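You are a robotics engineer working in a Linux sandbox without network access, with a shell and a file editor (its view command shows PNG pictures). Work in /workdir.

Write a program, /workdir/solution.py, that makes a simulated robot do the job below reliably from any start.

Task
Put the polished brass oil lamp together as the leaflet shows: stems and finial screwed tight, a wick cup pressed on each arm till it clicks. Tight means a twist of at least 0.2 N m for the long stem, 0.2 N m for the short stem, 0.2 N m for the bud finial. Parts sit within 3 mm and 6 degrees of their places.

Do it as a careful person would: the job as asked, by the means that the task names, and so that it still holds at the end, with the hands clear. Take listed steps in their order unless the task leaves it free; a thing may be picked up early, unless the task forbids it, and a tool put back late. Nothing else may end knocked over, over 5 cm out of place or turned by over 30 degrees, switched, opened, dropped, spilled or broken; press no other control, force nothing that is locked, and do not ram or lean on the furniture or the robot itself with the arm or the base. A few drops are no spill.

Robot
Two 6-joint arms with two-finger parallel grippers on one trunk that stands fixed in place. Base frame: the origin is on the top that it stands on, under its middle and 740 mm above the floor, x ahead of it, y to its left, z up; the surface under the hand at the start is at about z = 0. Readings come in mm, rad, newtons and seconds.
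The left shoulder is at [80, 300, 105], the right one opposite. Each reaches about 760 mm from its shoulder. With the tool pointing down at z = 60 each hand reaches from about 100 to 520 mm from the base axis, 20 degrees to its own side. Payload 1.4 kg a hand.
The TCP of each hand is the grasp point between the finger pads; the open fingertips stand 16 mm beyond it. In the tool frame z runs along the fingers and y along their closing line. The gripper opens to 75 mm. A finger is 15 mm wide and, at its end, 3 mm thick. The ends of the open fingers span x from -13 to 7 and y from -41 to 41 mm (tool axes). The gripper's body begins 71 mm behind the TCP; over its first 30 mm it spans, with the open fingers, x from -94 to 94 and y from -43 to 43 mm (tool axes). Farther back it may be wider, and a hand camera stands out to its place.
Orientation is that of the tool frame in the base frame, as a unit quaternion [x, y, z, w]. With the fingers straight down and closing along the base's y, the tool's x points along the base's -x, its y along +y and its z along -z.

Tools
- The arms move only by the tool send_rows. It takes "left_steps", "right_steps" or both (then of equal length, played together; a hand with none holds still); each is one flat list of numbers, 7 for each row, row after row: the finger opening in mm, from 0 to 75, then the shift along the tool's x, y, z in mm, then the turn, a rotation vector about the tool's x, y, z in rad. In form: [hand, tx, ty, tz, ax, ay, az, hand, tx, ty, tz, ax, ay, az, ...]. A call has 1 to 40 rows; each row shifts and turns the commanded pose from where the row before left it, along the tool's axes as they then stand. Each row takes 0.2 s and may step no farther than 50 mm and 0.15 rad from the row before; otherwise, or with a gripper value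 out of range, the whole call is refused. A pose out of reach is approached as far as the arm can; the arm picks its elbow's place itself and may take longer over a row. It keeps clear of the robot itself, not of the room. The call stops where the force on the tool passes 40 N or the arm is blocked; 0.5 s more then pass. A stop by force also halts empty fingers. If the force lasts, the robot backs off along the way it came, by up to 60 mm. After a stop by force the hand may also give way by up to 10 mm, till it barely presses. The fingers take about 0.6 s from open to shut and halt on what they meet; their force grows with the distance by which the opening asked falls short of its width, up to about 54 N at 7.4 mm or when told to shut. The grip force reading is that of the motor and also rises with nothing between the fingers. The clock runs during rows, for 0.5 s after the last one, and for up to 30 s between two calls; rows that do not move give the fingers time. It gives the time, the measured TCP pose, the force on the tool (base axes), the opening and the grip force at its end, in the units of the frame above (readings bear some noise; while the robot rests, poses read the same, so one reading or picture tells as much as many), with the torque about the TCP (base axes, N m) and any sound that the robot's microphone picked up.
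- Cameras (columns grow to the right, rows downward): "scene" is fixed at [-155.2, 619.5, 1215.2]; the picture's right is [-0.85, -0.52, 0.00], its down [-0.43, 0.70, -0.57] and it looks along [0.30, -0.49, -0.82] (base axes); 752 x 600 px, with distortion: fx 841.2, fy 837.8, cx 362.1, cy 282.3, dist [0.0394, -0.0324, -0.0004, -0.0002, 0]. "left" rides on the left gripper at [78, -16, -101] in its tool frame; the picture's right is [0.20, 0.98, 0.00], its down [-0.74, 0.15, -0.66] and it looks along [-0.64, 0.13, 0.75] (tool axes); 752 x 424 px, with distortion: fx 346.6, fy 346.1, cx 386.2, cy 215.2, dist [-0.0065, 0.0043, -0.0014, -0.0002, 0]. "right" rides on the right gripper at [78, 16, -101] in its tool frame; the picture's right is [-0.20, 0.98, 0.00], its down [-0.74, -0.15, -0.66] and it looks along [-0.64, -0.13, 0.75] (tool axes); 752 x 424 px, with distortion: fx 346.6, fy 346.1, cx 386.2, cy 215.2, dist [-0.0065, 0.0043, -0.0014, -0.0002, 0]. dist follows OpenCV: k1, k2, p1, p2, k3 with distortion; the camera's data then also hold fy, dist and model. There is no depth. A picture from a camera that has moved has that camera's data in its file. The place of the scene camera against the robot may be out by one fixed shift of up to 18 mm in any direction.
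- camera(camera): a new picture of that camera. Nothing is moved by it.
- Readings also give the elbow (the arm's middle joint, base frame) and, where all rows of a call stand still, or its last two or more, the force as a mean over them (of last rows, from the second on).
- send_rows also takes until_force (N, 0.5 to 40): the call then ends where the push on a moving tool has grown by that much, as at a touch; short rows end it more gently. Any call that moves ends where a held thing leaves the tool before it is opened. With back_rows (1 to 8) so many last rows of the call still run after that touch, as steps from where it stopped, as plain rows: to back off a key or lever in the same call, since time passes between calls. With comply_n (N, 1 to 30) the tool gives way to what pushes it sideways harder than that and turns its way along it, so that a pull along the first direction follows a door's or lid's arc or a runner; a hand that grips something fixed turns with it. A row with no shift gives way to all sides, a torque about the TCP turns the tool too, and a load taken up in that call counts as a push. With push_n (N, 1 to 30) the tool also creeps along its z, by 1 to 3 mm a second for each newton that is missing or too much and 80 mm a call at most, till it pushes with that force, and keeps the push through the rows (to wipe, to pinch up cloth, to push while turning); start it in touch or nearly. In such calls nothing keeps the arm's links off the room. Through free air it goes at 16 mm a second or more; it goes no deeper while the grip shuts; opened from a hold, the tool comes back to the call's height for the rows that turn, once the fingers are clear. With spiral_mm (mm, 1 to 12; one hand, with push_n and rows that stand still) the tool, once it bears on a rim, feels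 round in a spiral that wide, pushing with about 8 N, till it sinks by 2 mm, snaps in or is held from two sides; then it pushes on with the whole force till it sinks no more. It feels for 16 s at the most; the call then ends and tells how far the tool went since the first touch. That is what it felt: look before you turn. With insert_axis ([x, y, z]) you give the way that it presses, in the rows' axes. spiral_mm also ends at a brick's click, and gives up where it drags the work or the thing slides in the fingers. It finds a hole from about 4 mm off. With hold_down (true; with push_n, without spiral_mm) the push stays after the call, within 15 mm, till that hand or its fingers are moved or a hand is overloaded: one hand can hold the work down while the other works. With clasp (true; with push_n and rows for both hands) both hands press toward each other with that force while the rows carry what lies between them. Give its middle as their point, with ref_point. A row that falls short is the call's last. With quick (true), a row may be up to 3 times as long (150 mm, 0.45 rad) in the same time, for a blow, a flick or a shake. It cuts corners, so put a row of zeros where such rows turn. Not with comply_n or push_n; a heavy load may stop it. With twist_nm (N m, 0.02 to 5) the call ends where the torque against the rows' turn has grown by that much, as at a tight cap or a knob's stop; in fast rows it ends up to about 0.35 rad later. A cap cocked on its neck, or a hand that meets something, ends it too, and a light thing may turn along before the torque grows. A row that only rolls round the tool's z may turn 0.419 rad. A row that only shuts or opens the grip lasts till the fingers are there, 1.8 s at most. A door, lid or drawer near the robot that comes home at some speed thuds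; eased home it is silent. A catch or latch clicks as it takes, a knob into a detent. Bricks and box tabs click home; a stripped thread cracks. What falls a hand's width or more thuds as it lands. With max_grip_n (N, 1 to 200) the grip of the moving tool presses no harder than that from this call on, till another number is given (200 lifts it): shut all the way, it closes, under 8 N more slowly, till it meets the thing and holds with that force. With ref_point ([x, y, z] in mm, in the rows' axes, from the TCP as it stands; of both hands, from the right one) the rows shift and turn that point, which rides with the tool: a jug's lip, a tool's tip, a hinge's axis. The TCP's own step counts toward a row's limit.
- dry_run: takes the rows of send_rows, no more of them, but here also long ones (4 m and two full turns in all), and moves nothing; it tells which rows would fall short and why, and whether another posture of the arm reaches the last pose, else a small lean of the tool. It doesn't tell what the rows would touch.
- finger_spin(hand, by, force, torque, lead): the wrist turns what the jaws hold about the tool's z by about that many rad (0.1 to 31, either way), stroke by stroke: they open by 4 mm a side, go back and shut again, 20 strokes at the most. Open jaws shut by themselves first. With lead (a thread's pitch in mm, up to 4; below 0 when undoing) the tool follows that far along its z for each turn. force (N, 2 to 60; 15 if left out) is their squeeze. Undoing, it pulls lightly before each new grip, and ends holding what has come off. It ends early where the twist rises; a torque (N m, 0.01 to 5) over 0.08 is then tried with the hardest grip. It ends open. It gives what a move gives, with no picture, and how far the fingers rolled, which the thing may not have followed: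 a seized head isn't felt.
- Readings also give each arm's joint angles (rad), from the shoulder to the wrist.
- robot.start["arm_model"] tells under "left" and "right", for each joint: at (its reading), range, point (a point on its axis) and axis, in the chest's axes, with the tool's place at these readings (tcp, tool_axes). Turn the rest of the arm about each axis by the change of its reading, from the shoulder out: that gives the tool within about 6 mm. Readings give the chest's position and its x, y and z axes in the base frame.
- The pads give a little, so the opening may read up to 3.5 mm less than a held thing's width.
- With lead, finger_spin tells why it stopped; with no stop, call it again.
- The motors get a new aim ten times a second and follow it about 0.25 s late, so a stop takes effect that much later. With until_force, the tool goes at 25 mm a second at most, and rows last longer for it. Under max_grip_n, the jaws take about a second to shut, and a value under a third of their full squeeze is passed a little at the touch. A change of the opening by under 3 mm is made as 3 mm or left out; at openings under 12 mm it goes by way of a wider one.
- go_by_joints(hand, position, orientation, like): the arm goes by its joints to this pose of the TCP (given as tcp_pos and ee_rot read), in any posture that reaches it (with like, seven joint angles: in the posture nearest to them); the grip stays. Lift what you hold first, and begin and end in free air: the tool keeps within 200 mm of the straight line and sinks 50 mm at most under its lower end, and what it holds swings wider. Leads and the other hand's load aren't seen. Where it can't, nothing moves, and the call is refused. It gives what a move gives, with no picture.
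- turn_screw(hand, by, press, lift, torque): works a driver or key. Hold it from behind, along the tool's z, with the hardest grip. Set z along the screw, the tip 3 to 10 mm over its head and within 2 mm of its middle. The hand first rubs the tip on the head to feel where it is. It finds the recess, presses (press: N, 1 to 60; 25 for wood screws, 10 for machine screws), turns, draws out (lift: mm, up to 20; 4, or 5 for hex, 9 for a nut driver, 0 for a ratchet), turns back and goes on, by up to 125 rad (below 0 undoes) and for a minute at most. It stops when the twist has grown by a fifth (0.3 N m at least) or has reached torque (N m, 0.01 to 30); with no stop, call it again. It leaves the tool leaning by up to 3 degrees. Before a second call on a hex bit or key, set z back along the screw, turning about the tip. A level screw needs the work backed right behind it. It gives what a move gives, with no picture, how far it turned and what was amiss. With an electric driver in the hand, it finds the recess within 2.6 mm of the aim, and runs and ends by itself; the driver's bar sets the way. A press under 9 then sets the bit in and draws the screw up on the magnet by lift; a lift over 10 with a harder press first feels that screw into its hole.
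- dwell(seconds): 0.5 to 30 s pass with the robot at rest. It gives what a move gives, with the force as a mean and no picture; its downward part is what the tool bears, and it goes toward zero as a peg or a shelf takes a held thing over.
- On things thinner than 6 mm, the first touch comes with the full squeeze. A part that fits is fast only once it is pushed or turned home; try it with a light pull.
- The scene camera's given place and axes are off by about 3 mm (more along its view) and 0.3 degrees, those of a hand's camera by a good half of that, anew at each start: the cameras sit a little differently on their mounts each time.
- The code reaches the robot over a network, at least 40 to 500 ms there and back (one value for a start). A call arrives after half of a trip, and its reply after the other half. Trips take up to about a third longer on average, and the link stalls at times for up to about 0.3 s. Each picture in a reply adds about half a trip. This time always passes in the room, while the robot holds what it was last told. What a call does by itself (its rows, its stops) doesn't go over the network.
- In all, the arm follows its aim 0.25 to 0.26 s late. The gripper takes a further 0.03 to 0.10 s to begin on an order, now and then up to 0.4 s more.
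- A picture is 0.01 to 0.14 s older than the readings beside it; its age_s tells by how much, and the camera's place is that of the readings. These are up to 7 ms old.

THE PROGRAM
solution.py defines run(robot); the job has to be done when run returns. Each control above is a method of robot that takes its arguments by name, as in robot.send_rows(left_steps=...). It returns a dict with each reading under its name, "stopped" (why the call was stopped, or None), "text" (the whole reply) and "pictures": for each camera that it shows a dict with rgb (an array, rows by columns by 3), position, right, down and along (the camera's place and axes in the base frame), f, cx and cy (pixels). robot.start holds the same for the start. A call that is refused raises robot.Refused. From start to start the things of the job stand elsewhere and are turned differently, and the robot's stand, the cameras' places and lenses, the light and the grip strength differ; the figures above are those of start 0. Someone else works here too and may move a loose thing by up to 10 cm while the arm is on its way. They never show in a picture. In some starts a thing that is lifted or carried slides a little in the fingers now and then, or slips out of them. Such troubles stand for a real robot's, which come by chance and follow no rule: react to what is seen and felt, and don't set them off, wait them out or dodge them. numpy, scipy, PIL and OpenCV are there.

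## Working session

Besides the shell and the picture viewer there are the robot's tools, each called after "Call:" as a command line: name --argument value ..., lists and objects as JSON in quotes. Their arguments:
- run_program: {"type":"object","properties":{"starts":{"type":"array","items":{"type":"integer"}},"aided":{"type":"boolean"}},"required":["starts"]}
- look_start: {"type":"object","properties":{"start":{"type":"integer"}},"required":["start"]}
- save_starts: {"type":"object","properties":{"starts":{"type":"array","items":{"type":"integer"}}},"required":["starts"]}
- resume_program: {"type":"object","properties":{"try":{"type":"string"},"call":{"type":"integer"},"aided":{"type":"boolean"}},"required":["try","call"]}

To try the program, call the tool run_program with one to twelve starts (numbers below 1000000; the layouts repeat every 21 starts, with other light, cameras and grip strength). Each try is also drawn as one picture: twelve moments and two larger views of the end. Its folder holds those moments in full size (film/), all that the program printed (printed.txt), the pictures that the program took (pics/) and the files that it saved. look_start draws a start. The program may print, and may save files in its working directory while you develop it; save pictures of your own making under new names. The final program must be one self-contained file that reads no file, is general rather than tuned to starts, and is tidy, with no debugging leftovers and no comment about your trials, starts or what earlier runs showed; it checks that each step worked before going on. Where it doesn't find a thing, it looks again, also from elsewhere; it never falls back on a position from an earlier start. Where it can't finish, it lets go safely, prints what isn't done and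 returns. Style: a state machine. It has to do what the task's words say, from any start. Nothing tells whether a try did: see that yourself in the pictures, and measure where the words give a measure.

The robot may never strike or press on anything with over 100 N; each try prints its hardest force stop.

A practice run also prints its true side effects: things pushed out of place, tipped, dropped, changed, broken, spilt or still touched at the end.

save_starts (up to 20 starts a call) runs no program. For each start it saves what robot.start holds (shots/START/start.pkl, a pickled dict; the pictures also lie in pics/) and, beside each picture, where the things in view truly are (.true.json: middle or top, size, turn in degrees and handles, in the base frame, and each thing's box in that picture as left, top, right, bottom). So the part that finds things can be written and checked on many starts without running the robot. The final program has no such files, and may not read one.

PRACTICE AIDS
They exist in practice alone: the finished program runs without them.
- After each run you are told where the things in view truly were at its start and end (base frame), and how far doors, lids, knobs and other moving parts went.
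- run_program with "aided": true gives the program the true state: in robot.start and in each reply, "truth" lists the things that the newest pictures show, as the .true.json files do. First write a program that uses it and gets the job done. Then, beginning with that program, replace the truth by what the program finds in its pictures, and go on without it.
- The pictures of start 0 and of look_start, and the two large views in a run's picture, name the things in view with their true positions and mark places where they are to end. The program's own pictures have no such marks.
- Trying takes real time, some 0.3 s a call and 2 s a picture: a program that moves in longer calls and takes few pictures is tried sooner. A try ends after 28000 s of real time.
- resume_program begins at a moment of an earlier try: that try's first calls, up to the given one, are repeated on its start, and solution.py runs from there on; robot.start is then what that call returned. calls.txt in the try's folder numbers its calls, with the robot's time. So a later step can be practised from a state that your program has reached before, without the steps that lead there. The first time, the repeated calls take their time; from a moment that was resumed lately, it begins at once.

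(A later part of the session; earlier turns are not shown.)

View /workdir/my/m1.png

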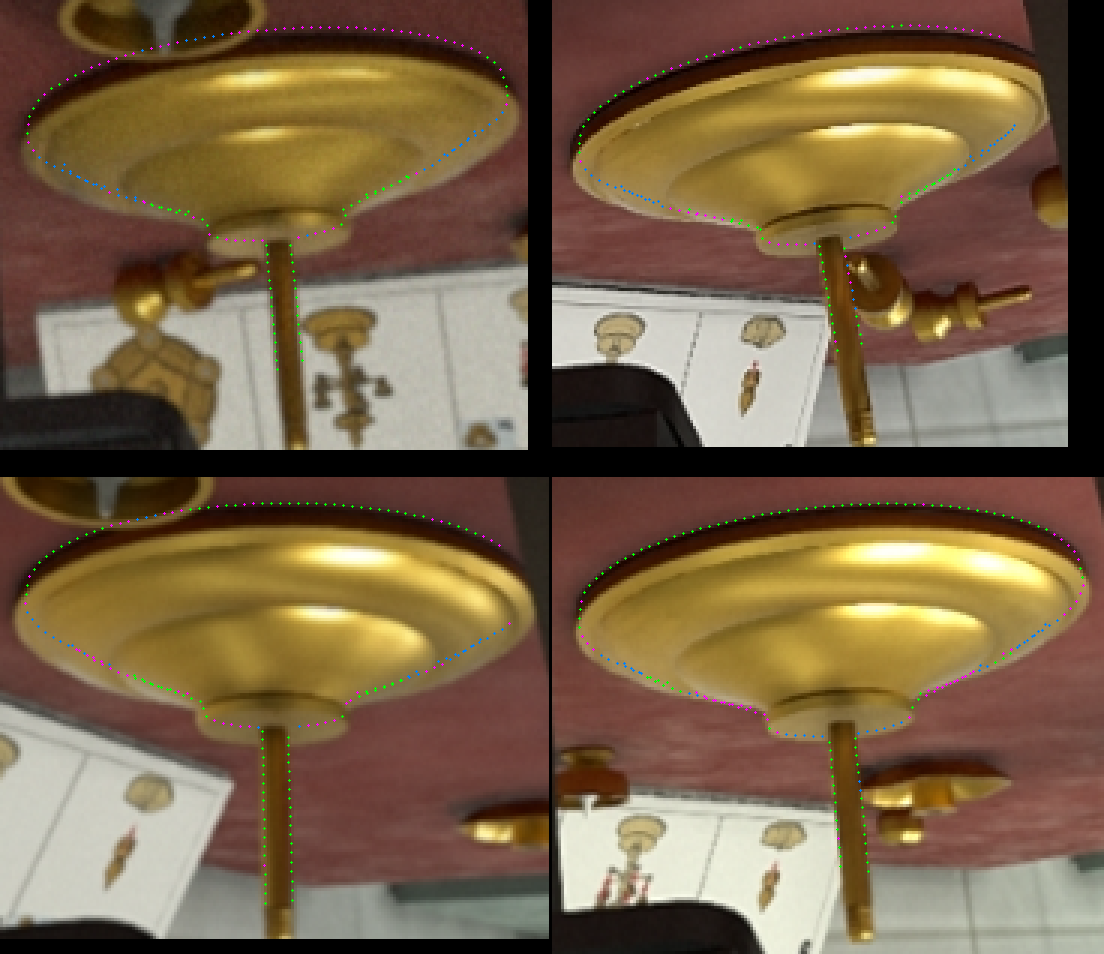

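```bash
cd /workdir; wc -l src/*.py; cat src/a_base.py src/b_shapes.py src/c_robot.py
```

```text
   104 src/a_base.py
   121 src/b_shapes.py
   231 src/c_robot.py
   282 src/d_vision.py
   234 src/e_world.py
   341 src/f_arm.py
   225 src/g_plan.py
   746 src/h_job.py
  2284 total
"""Assembles the brass oil lamp.

Outlines of the parts are fitted to the pictures. One Kalman filter holds the poses of the parts together with
the errors of the arms and the cameras, so every picture also calibrates the arm that took it. A state machine
fetches the parts in the leaflet's order, fits each one and checks it before it goes on.

Lengths are in mm, angles in rad, poses are 4 x 4 matrices, and the table top is the plane z = 0.
"""
import itertools
from collections import Counter, namedtuple
from functools import lru_cache

import cv2
import numpy as np
from scipy.sparse.csgraph import dijkstra
from scipy.spatial import ConvexHull
from scipy.spatial.transform import Rotation

# ---------------------------------------------------------------------------------------------------- geometry

X, Y, Z = np.eye(3)
DEG = np.pi / 180
FIFTH = 2 * np.pi / 5


def norm(v):
    return np.linalg.norm(v, axis=-1)


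def unit(v):
    v = np.asarray(v, float)
    return v / np.maximum(norm(v), 1e-9)[..., None]


def wrap(angle, period=2 * np.pi):
    return (angle + period / 2) % period - period / 2


def heading(v):
    return np.arctan2(v[..., 1], v[..., 0])


def towards(angle):
    return np.stack([np.cos(angle), np.sin(angle), np.zeros_like(angle)], -1)


def shift(p):
    p = np.asarray(p, float)
    T = np.zeros(p.shape[:-1] + (4, 4)) + np.eye(4)
    T[..., :3, 3] = p
    return T


def spin(axis, angle):
    """Turn about the coordinate axis "x", "y" or "z"."""
    i, j = {"x": (1, 2), "y": (2, 0), "z": (0, 1)}[axis]
    T = np.zeros(np.shape(angle) + (4, 4)) + np.eye(4)
    T[..., i, i] = T[..., j, j] = np.cos(angle)
    T[..., j, i] = np.sin(angle)
    T[..., i, j] = -np.sin(angle)
    return T


def turn(vector):
    T = np.eye(4)
    T[:3, :3] = cv2.Rodrigues(np.asarray(vector, float))[0]
    return T


def turn_vector(T):
    return Rotation.from_matrix(T[..., :3, :3]).as_rotvec()


def inverse(T):
    return np.linalg.inv(T)


def origin(T):
    return T[..., :3, 3]


def apply(T, points):
    return np.asarray(points, float) @ np.swapaxes(T[..., :3, :3], -1, -2) + (
        origin(T) if np.ndim(points) == 1 else origin(T)[..., None, :])


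def about(point, T):
    """The motion T, carried out about a point instead of the origin."""
    return shift(point) @ T @ shift(-np.asarray(point))


def tilt_of(T):
    return np.arccos(np.clip(T[..., 2, 2], -1, 1))


def attitude(yaw, pitch, lean=0.0):
    """Tool orientation: fingers down at pitch 0 and swung toward the direction yaw by a positive pitch."""
    return spin("z", yaw) @ spin("x", lean) @ spin("y", np.pi - np.asarray(pitch))


def grid(*axes):
    return [a.ravel() for a in np.meshgrid(*axes, indexing="ij")]


# ------------------------------------------------------------------------------------------------------- parts

# Turned outlines as (radius, height), from the bottom up.
PROFILES = {
    "foot": [(74.7, 0), (74.9, 4.5), (65, 10), (57.6, 14.8), (44, 20.5), (19.1, 31.2), (21, 32), (21, 34.6),
             (3.7, 34.6), (3.7, 88.3), (2.7, 91)],
    "dish": [(40, 0), (50, 3), (58.1, 7.6), (58.1, 8.6), (11, 8.6), (12.2, 20.3)],
    "large": [(13.8, 0), (14, 0.9), (11.5, 3.5), (15.7, 6.5), (20, 11.5), (20.5, 12.7), (20.3, 15.2), (15.8, 20.9),
              (10.8, 24.7), (13.1, 28)],
    "long": [(14.8, 0), (14.8, 11.9), (8.9, 17.8), (10.9, 20.9), (9, 23.6), (8.9, 31.2), (13.4, 40.2), (13.5, 50.1),
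             (3.6, 50.1), (3.6, 100), (2.4, 103)],
    "ring": [(15, 0), (15.1, 10.7), (11.5, 12.9), (12, 19), (13, 23.9)],
    "small": [(10.9, 0), (14, 3.9), (14.9, 9.8), (14.5, 14), (11.1, 19.9)],
    "short": [(13.8, 0), (13.8, 11.8), (7.8, 19.8), (9, 26.3), (12.8, 30.1), (12.8, 38.1), (3.6, 38.1), (3.6, 66.7),
              (2.5, 69.1)],
    "star": [(11, 0), (11, 17), (12, 21.5)],
    "finial": [(13.8, 0), (13.8, 12.1), (6.4, 18.1), (11.2, 24.3), (12.6, 29.8), (11.4, 34.8), (4.5, 46.7), (0.9, 54)],
    "cup": [(11.4, 0), (11.4, 1.2), (5.5, 5), (13, 8.7), (16.6, 11.3), (17.8, 17.5), (18.8, 21.2)],
    "seat": [(5.5, 0), (8.8, 3.6), (6.9, 8.8), (9.2, 12.1), (9.5, 13.8), (2.9, 13.8), (2.8, 19.4), (2, 20.8)],
}
SPOKE = [(10.6, 5.1), (26.9, 10.4), (44.8, 4.2), (59.7, 5.7)]          # middle line of an arm of the ring
SPOKE_RADIUS = 3.0
ARM_LENGTH = 67.8                                       # from the ring's axis to a peg
# The bowl of the star dish as (mean radius, swing toward its points, height).
STAR_BOWL = [(22, 0, 0), (33, 0, 3.5), (39.6, 2.8, 11), (39.6, 2.8, 12)]


class Rest(namedtuple("Rest", "tilt height")):
    """A way to rest on the table, with the height of the part's origin."""

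    @property
    def lying(self):
        return 0.1 < self.tilt < 3


def rest_of(kind, pose):
    return min(kind.rests, key=lambda rest: abs(rest.tilt - tilt_of(pose)))


def laid(pose, rest):
    """The pose nearest to the given one in which a part lies on the table in this way."""
    yaw = heading(pose[:3, 2] if rest.lying else np.cos(rest.tilt) * pose[:3, 0])
    return shift([*origin(pose)[:2], rest.height]) @ spin("z", yaw) @ spin("y", rest.tilt)


def circle(radius, height, count):
    return towards(np.arange(count) * 2 * np.pi / count) * radius + height * Z


def turned(profile):
    """A turned body as a list of convex point sets."""
    profile = np.array(profile, float)
    count = 64 if profile[:, 0].max() > 30 else 28
    edges = np.diff(profile, axis=0)
    hollow = edges[:-1, 0] * edges[1:, 1] < edges[:-1, 1] * edges[1:, 0]
    cuts = [0, *(np.flatnonzero(hollow) + 1), len(profile) - 1]
    return [np.vstack([circle(r, h, count) for r, h in profile[a:b + 1]]) for a, b in zip(cuts, cuts[1:])]


def ring_arm():
    pieces = [piece + ARM_LENGTH * X for piece in turned(PROFILES["seat"])]
    for (x0, z0), (x1, z1) in zip(SPOKE, SPOKE[1:]):
        section = apply(spin("y", np.arctan2(x1 - x0, z1 - z0)), circle(SPOKE_RADIUS, 0, 12))
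        pieces.append(np.vstack([section + (x0, 0, z0), section + (x1, 0, z1)]))
    return pieces


def star_point():
    pieces = []
    for first, last, count in ((-0.5, -0.25, 3), (-0.25, 0.25, 9), (0.25, 0.5, 3)):
        a = np.linspace(first, last, count) * FIFTH
        rims = [towards(a) * (r + swing * np.cos(5 * a))[:, None] + h * Z for r, swing, h in STAR_BOWL]
        pieces.append(np.vstack(rims + [-3 * X, STAR_BOWL[-1][2] * Z - 3 * X]))
    return pieces


class Kind:
    """What is known of a part beforehand: its outline, rough cylinders (radius, bottom, top) and mass in kg."""

    def __init__(self, name, title, mass, balance, cylinders, fifth=()):
        self.name, self.title, self.mass, self.balance = name, title, mass, balance
        self.cylinders = np.array(cylinders, float)
        self.round = not fifth
        self.pieces = turned(PROFILES[name]) + [apply(spin("z", k * FIFTH), p) for k in range(5) for p in fifth]
        points = np.vstack(self.pieces)
        section = np.unique(np.c_[norm(points[:, :2]), points[:, 2]].round(1), axis=0)
        self.radius, self.height = section.max(0)
        self.size = max(2 * self.radius, self.height)
        self.screwed = name in ("long", "short", "finial")
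        self.rests = self._rests(np.vstack([section, section * (-1, 1)]))
        self.usual_rest = self.rests[1 if self.screwed else 0]

    def _rests(self, section):
        """The sides of the hull that have the centre of mass above them."""
        hull = section[ConvexHull(section).vertices]
        rests = []
        for a, b in zip(hull, np.roll(hull, -1, 0)):
            along = unit(b - a)
            if along[1] >= 0 and 3.5 < ((0, self.balance) - a) @ along < norm(b - a) - 3.5:
                rests.append(Rest(abs(heading(along)), a[0] * along[1] - a[1] * along[0]))
        if self.name in ("large", "small"):
            rests = [Rest(0, 0), Rest(np.pi / 2, self.radius)]
        if self.name == "cup":
            rests = [Rest(0, 0), Rest(58 * DEG, 9.4), Rest(np.pi / 2, 17.7), Rest(np.pi, self.height)]
        return sorted(rests)[:1 if self.name == "foot" else None]


KINDS = {kind.name: kind for kind in (
    Kind("foot", "lamp foot", 1.2, 10, [(75, 0, 12), (58, 12, 22), (36, 22, 35), (4, 35, 92)]),
    Kind("dish", "drip dish", 0.22, 5, [(58, 0, 9), (12, 9, 20)]),
    Kind("large", "large bead", 0.25, 14, [(20, 0, 28)]),
    Kind("long", "long stem", 0.28, 27, [(15, 0, 50), (4, 50, 103)]),
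    Kind("ring", "five-armed ring", 0.33, 9, [(78, 0, 21), (13, 14, 24)], ring_arm()),
    Kind("small", "small bead", 0.15, 10, [(15, 0, 20)]),
    Kind("short", "short stem", 0.18, 21, [(14, 0, 38), (4, 38, 70)]),
    Kind("star", "star dish", 0.15, 7, [(42, 0, 12), (12, 12, 22)], star_point()),
    Kind("finial", "bud finial", 0.16, 20, [(14, 0, 40), (8, 40, 54)]),
    Kind("cup", "wick cup", 0.1, 12, [(11, 0, 7), (18.5, 7, 22)]),
)}


# ------------------------------------------------------------------------------------------- the robot's build

SIDES = {"left": 1, "right": -1}
SHOULDER = np.array([20.0, 105.0])                      # out from and up along the first joint's axis
UPPER_ARM, FOREARM, FOREARM_KINK, WRIST = 264.0, np.hypot(60, 245), np.arctan2(60, 245), 74.0
WRIST_TO_TCP = np.array([44.0, 0.0, 166.35])
JOINT_MIN = np.array([-2.0, -1.536, 0.45, -1.536, -1.45, -2.059])
JOINT_MAX = np.array([2.0, 2.059, 3.0, 1.536, 1.45, 2.059])
JOINT_REACH = np.array([420.0, 420, 320, 220, 170, 100])  # about how far the hand goes for a rad of each joint
STIFFNESS = np.array([80.0, 80, 80, 9.5, 10, 10])       # N m per rad
CAMERA_MOUNTS = {"left": shift([77.8, -16.3, -99.8]) @ turn([-0.5996, -0.4879, 1.3038]),
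                 "right": shift([77.35, 16.3, -101.3]) @ turn([-0.5149, -0.6324, 1.6899])}
# Upright cylinders (x, y, radius, bottom, top): the post in the middle and the two pedestals.
STAND = np.array([(0, 0, 50, 0, 50), (0, 0, 44, 50, 110), (0, 0, 28, 110, 1000),
                  (60, 300, 58, 0, 150), (60, -300, 58, 0, 150)], float)
# Corners of a finger in the tool frame: x, z and the thickness there.
FINGER = np.array([(6, 16, 3), (-8, 16, 3), (7, -5, 11), (-20, -5, 8), (8, -47, 28), (-41, -35, 12),
                   (8, -71, 28), (-92, -71, 12)], float)


def forward(q):
    """Tool poses in the frame of the arm's base, and the places of shoulder, elbow, fourth joint and wrist."""
    q = np.asarray(q, float)
    slopes = np.cumsum(q[..., 1:4], -1) - (0, FOREARM_KINK, 0)
    links = np.stack([np.sin(slopes), np.cos(slopes)], -1) * np.array([UPPER_ARM, FOREARM, WRIST])[:, None]
    flat = SHOULDER + np.cumsum(np.concatenate([0 * links[..., :1, :], links], -2), -2)
    joints = flat[..., :1] * towards(q[..., :1]) + flat[..., 1:] * Z
    T = spin("z", q[..., 0]) @ spin("y", slopes[..., 2]) @ spin("x", q[..., 4]) @ spin("z", q[..., 5])
    return shift(joints[..., 3, :]) @ T @ shift(WRIST_TO_TCP), joints


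def backward(T):
    """Joint angles for tool poses in the frame of the arm's base; beyond its reach the elbow is stretched."""
    wrist = apply(T, -WRIST_TO_TCP)
    swing = heading(wrist)
    M = spin("z", -swing) @ T
    slope = np.arctan2(M[..., 0, 2], M[..., 2, 2]) % (2 * np.pi)
    out = norm(wrist[..., :2]) - SHOULDER[0] - WRIST * np.sin(slope)
    up = wrist[..., 2] - SHOULDER[1] - WRIST * np.cos(slope)
    bend = np.arccos(np.clip((out ** 2 + up ** 2 - UPPER_ARM ** 2 - FOREARM ** 2) / (2 * UPPER_ARM * FOREARM), -1, 1))
    shoulder = np.arctan2(out, up) - np.arctan2(FOREARM * np.sin(bend), UPPER_ARM + FOREARM * np.cos(bend))
    elbow = bend + FOREARM_KINK
    return np.stack([swing, shoulder, elbow, slope - shoulder - elbow, -np.arcsin(np.clip(M[..., 1, 2], -1, 1)),
                     np.arctan2(M[..., 1, 0], M[..., 1, 1])], -1)


def joint_axes(q):
    """A point on each joint's axis and its direction."""
    T, joints = forward(q)
    across, fifth = towards(q[0] + np.pi / 2), (T @ spin("z", -q[5]))[:3, 0]
    return np.vstack([0 * Z, joints, joints[3]]), np.array([Z, across, across, across, fifth, T[:3, 2]])


def joint_torques(q, point, force):
    """Torques in N m that a force at a point of the hand puts on the joints."""
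    pivots, axes = joint_axes(q)
    return np.cross(axes, point - pivots) @ force / 1000


def own_weight(q):
    """Rough torques of the arm's own weight."""
    T, joints = forward(q)
    masses = [(2, 1.2, joints[:2].mean(0)), (3, 1.0, joints[1:3].mean(0)), (4, 0.85, joints[2:].mean(0)),
              (6, 0.8, apply(T, [-35, 0, -95]))]
    return sum(joint_torques(q, point, -9.81 * mass * Z) * (np.arange(6) < count) for count, mass, point in masses)


@lru_cache(8)
def hand_solids(opening):
    """Fingers and palm as convex bodies, each given by its planes in the tool frame."""
    x, z, thick = FINGER.T
    finger = np.vstack([np.c_[x, 0 * x, z], np.c_[x, thick, z]]) + opening / 2 * Y
    palm = np.array(list(itertools.product((-94, 7), (-62, 62), (-160, -67))), float)
    return [ConvexHull(points).equations for points in (finger, finger * (1, -1, 1), palm)]


@lru_cache(16)
def hand_balls(side, opening):
    """Balls (x, y, z, radius) that fill the hand, in the tool frame."""
    finger = np.array([(3, 2, 13, 3), (-5, 2, 13, 3), (2, 3.5, 4, 5), (-9, 3, 4, 5), (0, 6, -7, 7), (-18, 4, -8, 7),
                       (-2, 9, -21, 10), (-29, 5, -22, 9), (-5, 13, -38, 14), (-43, 7, -39, 11), (-6, 14, -58, 16),
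                       (-32, 12, -58, 15), (-58, 8, -55, 11), (-82, 7, -66, 13)], float) + (0, opening / 2, 0, 0)
    palm = [(x, y, -86, 21) for x in (-6, -44, -80) for y in (-42, -14, 14, 42)]
    motors = [(-44, 0, z, 36) for z in (-110, -140, -170)]
    y = -16 * SIDES[side]
    camera = [(85, y, -110, 22), (55, 0.7 * y, -116, 13), (30, 0.5 * y, -116, 13), (5, 0.3 * y, -116, 14)]
    return np.vstack([np.c_[finger, finger * (1, -1, 1, 1)].reshape(-1, 4), palm, motors, camera])


LINK_BALLS, UPPER_ARM_BALLS, FINGERTIP_BALLS = 15, 5, 12


def link_balls(joints):
    """Centres and radii of balls along the upper arm, the forearm, the wrist and the motor that stands out from it."""
    at = np.r_[np.linspace(0.2, 2, LINK_BALLS - 3), 2.5, 2.7, 3]
    centres = np.maximum(0, 1 - np.abs(at[:, None] - np.arange(4))) @ joints
    outward = unit(np.cross(joints[..., 3:, :] - joints[..., 2:3, :], np.cross(Z, joints[..., :1, :])))
    centres[..., -2:, :] += outward * [[30], [70]]
    return centres, np.interp(at, [0, 0.8, 1.2, 1.6, 2.5, 3], [42, 42, 58, 45, 40, 42])


# ------------------------------------------------------------------------------------------------------ filter

class Belief:
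    """Kalman filter over the errors of a tree of frames."""

    def __init__(self):
        self.frames = []
        self.cov = np.zeros((0, 0))

    def add(self, frame, count):
        frame.index = len(self.cov) + np.arange(count)
        self.cov = np.pad(self.cov, (0, count))
        self.frames.append(frame)

    def remove(self, frame):
        self.cov = np.delete(np.delete(self.cov, frame.index, 0), frame.index, 1)
        self.frames.remove(frame)
        for other in self.frames:
            other.index = other.index - len(frame.index) * (other.index > frame.index[0])

    def blur(self, index, sigma, keep=1.0):
        """Scales some of the errors by keep and adds new, independent ones."""
        self.cov[index] *= np.reshape(keep, (-1, 1))
        self.cov[:, index] *= keep
        self.cov[index, index] += np.square(sigma)

    def update(self, jacobian, information, pull):
        """Takes in a measurement of jacobian @ errors, given in information form."""
        cross = self.cov @ jacobian.T
        gain = cross @ np.linalg.inv(np.eye(len(pull)) + information @ jacobian @ cross)
        self.cov -= gain @ information @ cross.T
        self.cov = (self.cov + self.cov.T) / 2
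        errors = gain @ pull
        for frame in self.frames:
            frame.correct(errors[frame.index])


class Frame:
    """A pose in a parent frame. Its errors are a shift and a turn along the parent's axes."""

    def __init__(self, belief, parent, local, sigma):
        self.belief = belief
        belief.add(self, len(sigma))
        self.put(parent, local, sigma)

    def put(self, parent, local, sigma):
        self.parent, self.local = parent, local
        self.belief.blur(self.index, sigma, 0.0)

    def loosen(self, sigma):
        self.belief.blur(self.index, sigma)

    def correct(self, error):
        self.local = shift(error[:3]) @ about(origin(self.local), turn(error[3:])) @ self.local

    @property
    def pose(self):
        return self.parent.pose @ self.local if self.parent else self.local

    def own_jacobian(self, point):
        jacobian = np.eye(6)
        jacobian[:3, 3:] = np.cross(np.eye(3), point - origin(self.local)).T
        return jacobian

    def jacobian(self, point):
        """How all errors shift a point that rides on this frame and turn the frame, in world axes."""
        if self.parent:
            jacobian, above = self.parent.jacobian(point), self.parent.pose
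        else:
            jacobian, above = np.zeros((6, len(self.belief.cov))), np.eye(4)
        jacobian[:, self.index] = np.kron(np.eye(2), above[:3, :3]) @ self.own_jacobian(apply(inverse(above), point))
        return jacobian


class Hand(Frame):
    """The true tool frame. Each joint is off its reading by an offset, a give under load, play, and a remainder
    that changes as the arm moves."""

    SIGMA = np.array([[12, 12, 12, 45, 45, 40],
                      [0, 1, 1, 2, 2, 2],
                      [0, 0, 0, 3, 3, 2],
                      [1.5, 1, 1, 2, 2, 2]]) / 1000

    def __init__(self, belief, side):
        self.side = side
        self.errors = np.zeros((4, 6))
        self.read, self.terms, self.opening, self.mass = np.zeros(6), np.ones((4, 6)), 75.0, 0.0
        base = Frame(belief, None, shift([60, 300 * SIDES[side], 0]), [10, 10, 6, 0.008, 0.02, 0.002])
        super().__init__(belief, base, np.eye(4), self.SIGMA.ravel())
        self.camera = Frame(belief, self, CAMERA_MOUNTS[side], [1.5] * 3 + [0.005] * 3)

    def terms_at(self, q):
        torque = own_weight(q) + joint_torques(q, origin(forward(q)[0]), -9.81 * self.mass * Z)
        return np.array([np.ones(6), torque, np.tanh(torque / 0.05), np.ones(6)])

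    def follow(self, read, opening):
        """Takes in new readings."""
        keep = np.exp(-norm(read - self.read) / 0.5)
        self.belief.blur(self.index[-6:], self.SIGMA[-1] * np.sqrt(1 - keep ** 2), keep)
        self.errors[-1] *= keep
        self.read, self.opening, self.terms = read, opening, self.terms_at(read)
        self.local = forward(self.joints)[0]

    @property
    def joints(self):
        return self.read + (self.errors * self.terms).sum(0)

    def correct(self, error):
        self.errors += error.reshape(-1, 6)
        self.local = forward(self.joints)[0]

    def own_jacobian(self, point):
        pivots, axes = joint_axes(self.joints)
        per_joint = np.c_[np.cross(axes, point - pivots), axes].T
        return np.hstack([per_joint * term for term in self.terms])


class Part(Frame):
    """A brass part: on the table (no parent), in a hand or on the lamp. It is sure once it was seen from near."""

    def __init__(self, belief, kind, local, sigma):
        super().__init__(belief, None, local, sigma)
        self.kind, self.sure, self.detail = kind, False, 0.0
        self.fast = False               # screwed tight or clicked home

    @property
    def centre(self):
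        return apply(self.pose, self.kind.height / 2 * Z)
```

```bash
cd /workdir; cat src/d_vision.py
```

```text
# ------------------------------------------------------------------------------------------------------ vision

class Fit(namedtuple("Fit", "score shown count centre twist information pull")):
    """score: share of the visible outline that lies on an edge; shown and count: share and number of the outline's
    points that are visible; twist, information and pull describe the part's shift and turn against the camera,
    about the point centre."""

    @property
    def good(self):
        return self.score > 0.55 and (self.shown > 0.12 or self.count > 50)


NO_FIT = Fit(0.0, 0.0, 0, None, None, None, None)


def sample(image, pixels):
    flat = np.ascontiguousarray(pixels, np.float32).reshape(len(pixels), -1, 2)
    values = cv2.remap(image, flat, None, cv2.INTER_LINEAR, borderMode=cv2.BORDER_REPLICATE)
    return values.reshape(pixels.shape[:-1] + image.shape[2:])


def disc(radius):
    return cv2.getStructuringElement(cv2.MORPH_ELLIPSE, (2 * int(radius) + 1,) * 2)


def grown(mask, radius):
    return cv2.dilate(mask.astype(np.uint8), disc(radius)) > 0


def shrunk(mask, radius):
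    return cv2.erode(mask.astype(np.uint8), disc(radius)) > 0


def filled(polygons, shape):
    mask = np.zeros(shape, np.uint8)
    for polygon in polygons:
        cv2.fillConvexPoly(mask, np.round(polygon * 16).astype(np.int32), 255, cv2.LINE_8, 4)
    return mask


def moved_by(T, fit):
    return shift(fit.twist[:3]) @ about(fit.centre, turn(fit.twist[3:])) @ T


class Picture:
    """An undistorted picture, with what is brass and what is table in it, and what of the robot is in the way."""

    def __init__(self, data, camera, hands):
        self.camera, self.hands = camera, hands
        self.focal, self.middle = np.array([data["f"], data.get("fy", data["f"])]), np.array([data["cx"], data["cy"]])
        self.shape = data["rgb"].shape[:2]
        lens = np.array([[self.focal[0], 0, self.middle[0]], [0, self.focal[1], self.middle[1]], [0, 0, 1]])
        maps = cv2.initUndistortRectifyMap(lens, np.array(data.get("dist", np.zeros(5)), float), None, lens,
                                           self.shape[::-1], cv2.CV_32FC1)
        self.rgb = cv2.remap(data["rgb"].astype(np.float32), *maps, cv2.INTER_CUBIC,
                             borderMode=cv2.BORDER_REPLICATE).clip(0, 255)
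        red, green, blue = cv2.split(cv2.GaussianBlur(self.rgb, (0, 0), 0.7))
        gold = (green - blue) / (green + blue + 6)
        self.brass = np.clip((gold - 0.17) / 0.22, 0, 1) * (red > 0.95 * green)
        self.brass[(green > 235) & (green > blue + 38)] = 1
        gleam = (green > 190) & (cv2.morphologyEx(green, cv2.MORPH_TOPHAT, np.ones((13, 13))) > 20)
        self.brass[gleam & grown(self.brass > 0.8, 5)] = 1
        self.redness = (red - green) / (red + green + 6)
        self.table = (self.redness > 0.115) & (gold < 0.2)

    def pixels(self, points):
        return self._project(apply(inverse(self.camera.pose), points))

    def _project(self, local):
        return local[..., :2] / np.maximum(local[..., 2:], 1e-3) * self.focal + self.middle

    def inside(self, pixels, border=3):
        return ((pixels >= border) & (pixels < np.array(self.shape[::-1]) - 1 - border)).all(-1)

    def at_height(self, pixel, height):
        """The point that a pixel shows if it lies at this height."""
        eye = self.camera.pose
        ray = eye[:3, :3] @ np.r_[(pixel - self.middle) / self.focal, 1]
        return origin(eye) + ray * (height - eye[2, 3]) / min(ray[2], -1e-3)

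    def detail(self, point):
        """Pixels for a millimetre at a point."""
        return self.focal[0] / max(norm(point - origin(self.camera.pose)), 60)

    def hidden(self, points, slack=1.5):
        """Which points lie outside the picture or behind the robot."""
        eye = origin(self.camera.pose)
        rays = points - eye
        nearest = eye + rays * np.clip(-rays[:, :2] @ eye[:2] / (norm(rays[:, :2]) ** 2 + 1e-9), 0, 1)[:, None]
        hidden = ~self.inside(self.pixels(points)) | (norm(nearest[:, :2]) < STAND[2, 2]) & (nearest[:, 2] < STAND[2, 4])
        for hand in self.hands:
            own = hand.camera is self.camera
            to_tool = inverse(hand.pose)
            start, ends = apply(to_tool, eye), apply(to_tool, points)
            for planes in hand_solids(hand.opening):
                room = (slack if own else 2 * slack) - planes[:, :3] @ start - planes[:, 3]
                rate = (ends - start) @ planes[:, :3].T + 1e-9
                enter = np.where(rate < 0, room / rate, 0).max(1, initial=0)
                hidden |= enter < np.where(rate > 0, room / rate, 1).min(1, initial=1)
            if not own:
                centres, radii = link_balls(forward(hand.joints)[1])
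                balls = hand_balls(hand.side, hand.opening)
                balls = balls[balls[:, 2] < -100]
                centres = np.vstack([apply(hand.parent.pose, centres), apply(hand.pose, balls[:, :3])]) - eye
                along = np.clip(unit(rays) @ centres.T, 0, norm(rays)[:, None])
                gaps = norm(unit(rays)[:, None] * along[..., None] - centres)
                hidden |= (gaps < np.r_[radii, balls[:, 3]]).any(1)
        return hidden

    def hulls(self, kind, pose):
        """For each convex piece the corners of its outline: in the part's frame and as pixels."""
        to_camera = inverse(self.camera.pose) @ pose
        found = []
        for piece in kind.pieces:
            local = piece @ to_camera[:3, :3].T + to_camera[:3, 3]
            ahead = local[:, 2] > 12
            if ahead.sum() >= 4:
                pixels = self._project(local[ahead])
                corners = cv2.convexHull(pixels.astype(np.float32), returnPoints=False)[:, 0]
                found.append((piece[ahead][corners], pixels[corners]))
        return found

    def cover(self, parts):
        return filled([pixels for part in parts for _, pixels in self.hulls(part.kind, part.pose)], self.shape)

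    def outline(self, kind, pose):
        """Points of a part's outline in the world, and the outward direction of each in the picture."""
        hulls = self.hulls(kind, pose)
        step = np.clip(1.3 * self.detail(origin(pose)), 1.5, 4)
        points, normals = [np.zeros((0, 3))], [np.zeros((0, 2))]
        for corners, pixels in hulls:
            sides = np.roll(pixels, -1, 0) - pixels
            ends = np.cumsum(norm(sides))
            at = np.arange(step / 2, ends[-1], max(step, ends[-1] / 400))
            side = np.searchsorted(ends, at)
            back = ((ends[side] - at) / norm(sides[side]))[:, None]
            points.append(corners[side] * back + np.roll(corners, -1, 0)[side] * (1 - back))
            normals.append(unit(sides[side, ::-1] * (1, -1)))
        points, normals = apply(pose, np.vstack(points)), np.vstack(normals)
        if len(points):
            beside = self.pixels(points) + 2.2 * normals
            outer = (sample(filled([pixels for _, pixels in hulls], self.shape), beside) < 100) | ~self.inside(beside, 0)
            points, normals = points[outer], normals[outer]
        return points, normals

    def edges(self, pixels, normals, reach):
        """How far along each normal the brass ends; nan where it doesn't within reach."""
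        steps = np.arange(-np.ceil(reach) - 1.5, np.ceil(reach) + 1.6, 0.5)
        brass = sample(self.brass, pixels[:, None] + steps[:, None] * normals[:, None])
        drop = (brass[:, :-6] + brass[:, 2:-4] - brass[:, 4:-2] - brass[:, 6:]) / 2
        best = (drop * (1 - 0.3 * (steps[3:-3] / reach) ** 2)).argmax(1)
        offsets = steps[3:-3][best]
        for _ in range(2):
            across = (offsets[:, None] + np.linspace(-2, 2, 9))[..., None]
            colours = np.sqrt(sample(self.rgb, pixels[:, None] + across * normals[:, None]) + 4)
            change = colours[:, 0] - colours[:, -1]
            share = np.einsum("nkc,nc->nk", colours - colours[:, -1:], change) / (norm(change)[:, None] ** 2 + 1e-3)
            offsets = offsets + np.clip(0.65 * (share.clip(0, 1).sum(1) - 4.5), -0.7, 0.7)
        return np.where(drop[np.arange(len(best)), best] > 0.25, offsets, np.nan)

    def _slopes(self, points, centre):
        """How the pixels of points follow a shift and a turn about centre."""
        eye = self.camera.pose
        local = apply(inverse(eye), points)
        rows = eye[:3, :2].T - local[:, :2, None] / local[:, 2:, None] * eye[:3, 2]
        rows = rows * self.focal[:, None] / local[:, 2:, None]
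        return np.concatenate([rows, np.cross((points - centre)[:, None], rows)], -1)

    def _best_shift(self, pixels, normals, spread, tolerance):
        """The shift of a whole outline, likely under the covariance spread, that puts it best on the edges."""
        span = [np.arange(-np.ceil(s), np.ceil(s) + 1) * tolerance for s in 3.5 * np.sqrt(np.diag(spread)) / tolerance]
        shifts = np.stack(grid(*span), -1)
        some = slice(None, None, 1 + len(pixels) // 100)
        at, across = pixels[some] + shifts[:, None], tolerance * normals[some]
        contrast = (sample(self.brass, at - across) - sample(self.brass, at + across)).mean(1)
        return shifts[np.argmax(contrast - 0.01 * (shifts @ np.linalg.inv(spread) * shifts).sum(1))]

    def fit(self, kind, pose, cov, others=None):
        """Fits a part's outline, given the covariance of its pose against the camera and what others cover."""
        centre = apply(pose, kind.height / 2 * Z)
        detail = self.detail(centre)
        points, normals = self.outline(kind, pose)
        if len(points) < 12:
            return NO_FIT
        shown = ~self.hidden(points)
        if others is not None:
            shown &= sample(others, self.pixels(points) + 2.5 * normals) == 0
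        if shown.sum() < 12:
            return NO_FIT
        points, normals = points[shown], normals[shown]

        slopes = self._slopes(points, centre)
        common = slopes.mean(0)
        spread = common @ cov @ common.T + np.eye(2)
        bending = np.einsum("ni,nij->nj", normals, slopes - common)
        reach = np.clip(2.5 * np.sqrt((bending @ cov * bending).sum(1).mean()), 2.5, 25)
        tolerance = max(1.5, reach / 3, np.sqrt(spread.max()) / 10)
        twist = cov @ common.T @ np.linalg.solve(spread, self._best_shift(self.pixels(points), normals, spread, tolerance))

        noise = np.hypot(0.4, 0.15 * detail)
        for reach in np.r_[np.geomspace(reach + tolerance, 2.5, 4), 2.5]:
            now = apply(shift(twist[:3]) @ about(centre, turn(twist[3:])), points)
            visible = ~self.hidden(now)
            offsets = self.edges(self.pixels(now), normals, reach)
            found = np.isfinite(offsets) & visible
            rows = np.einsum("ni,nij->nj", normals[found], self._slopes(now[found], centre + twist[:3]))
            wanted = offsets[found] + rows @ twist
            for width in (reach, reach / 2, max(2 * noise, reach / 4)):
                weights = 0.2 / max(noise, width / 3) ** 2 / (1 + ((wanted - rows @ twist) / width) ** 2) ** 2
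                information, pull = rows.T * weights @ rows, rows.T * weights @ wanted
                twist = cov @ np.linalg.solve(np.eye(6) + information @ cov, pull)
        if visible.sum() < 12:
            return NO_FIT
        score = (np.abs(wanted - rows @ twist) < 3 * noise).sum() / visible.sum()

        sight = centre - origin(self.camera.pose)
        floor = np.diag([(0.1 + 0.2 / detail) ** 2] * 3 + [0.004 ** 2] * 3)
        floor[:3, :3] += np.outer(sight, sight) * ((0.15 + 0.4 / detail) / (2 * kind.radius)) ** 2
        damping = np.linalg.inv(np.eye(6) + information @ floor)
        return Fit(score, shown.mean() * visible.mean(), visible.sum(), centre, twist, damping @ information, damping @ pull)

    def marks(self, kind, pose):
        """From -1 to 1: whether the end of a part that faces the camera shows its dark hole or its pale wick."""
        facing = unit(origin(self.camera.pose) - origin(pose)) @ pose[:3, 2]
        wick = kind.name == "cup" and facing > 0
        points = apply(pose, circle(2, 17 if wick else kind.height * (facing > 0), 6))
        if abs(facing) < 0.35 or facing > 0 and (kind.screwed or kind.name == "foot") or self.hidden(points).any():
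            return 0.4 * (kind.screwed or kind.name == "foot")
        around = sample(self.rgb, self.pixels(points.mean(0) + circle(8.5, 0, 8) @ pose[:3, :3].T))
        _, green, blue = sample(self.rgb, self.pixels(points)).T
        if wick:
            return np.clip((np.median(blue / (green + 5)) - 0.62) / 0.12, -1, 1)
        return np.clip((0.68 - green.min() / (np.median(around[:, 1]) + 1)) / 0.2, -1, 1)

    def recognise(self, blob, others, kinds, dropped):
        """The part on the table that explains a blob of brass best, as (quality, kind, pose, shown). Only the
        kinds that have been dropped are likely to lie in an unusual way."""
        rows, columns = np.nonzero(blob)
        middle = np.array([columns.mean(), rows.mean()])
        half = 1.1 * max(np.ptp(rows), np.ptp(columns)) + 8
        zoom = 48 / half
        window = np.stack(np.meshgrid(np.arange(96), np.arange(96)), -1) / zoom + middle - half
        free = others == 0
        mine, brass, table = (sample(m.astype(np.float32), window)
                              for m in (blob, blob | (self.brass > 0.5) & free, self.table & ~blob & free))
        guesses = []
        for kind in kinds:
            for rest in kind.rests:
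                for yaw in np.arange(24) * 15 * DEG if rest.lying else [0] if kind.round else np.arange(12) * 6 * DEG:
                    pose = shift(rest.height * Z) @ spin("z", yaw) @ spin("y", rest.tilt)
                    balance = apply(pose, kind.balance * Z)
                    place = self.at_height(middle, balance[2])
                    if not 0.6 < kind.size * self.detail(place) / (half - 8) < 3.5 - 1.5 * (not rest.lying):
                        break
                    pose = shift(place - balance) @ pose
                    shape = filled([(p - middle + half) * zoom for _, p in self.hulls(kind, pose)], (96, 96))
                    left, top, width, height = cv2.boundingRect(shape)
                    if not width:
                        continue
                    shape = cv2.GaussianBlur(shape, (3, 3), 0)[top:top + height, left:left + width] / np.float32(255)
                    own, both, wrong = (cv2.matchTemplate(m, shape ** 2, cv2.TM_CCORR) for m in (mine, brass, table))
                    unseen = (shape ** 2).sum() - both - wrong
                    _, overlap, _, at = cv2.minMaxLoc(both / (both + mine.sum() - own + wrong + 0.2 * unseen))
                    found = self.at_height(middle + (np.array(at) - (left, top)) / zoom, balance[2])
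                    pose = shift(found - place) @ pose
                    odd = 0 if rest is kind.usual_rest else 0.01 if kind in dropped else 0.13
                    guesses.append((overlap - odd, overlap, odd, (kind, rest), pose))
        best, tried = (0.0, None, None, 0.0), Counter()
        for _, overlap, odd, (kind, rest), pose in sorted(guesses, key=lambda guess: -guess[0]):
            tried[kind, rest] += 1
            if overlap < 0.3 or len(tried) > 7 or tried[kind, rest] > (4 if kind in dropped else 2) or odd > 1.1 - best[0]:
                continue
            for wide in (1.0, 0.4):
                fit = self.fit(kind, pose, np.diag([4 * wide, 4 * wide, 2, 0.02, 0.02, 0.12 * wide]) ** 2, others)
                if fit.score > 0:
                    pose = moved_by(pose, fit)
            quality = (fit.score + np.sqrt(overlap)) / 2 + 0.1 * self.marks(kind, pose) - odd
            if quality > best[0]:
                best = (quality, kind, pose, fit.shown)
        return best
```

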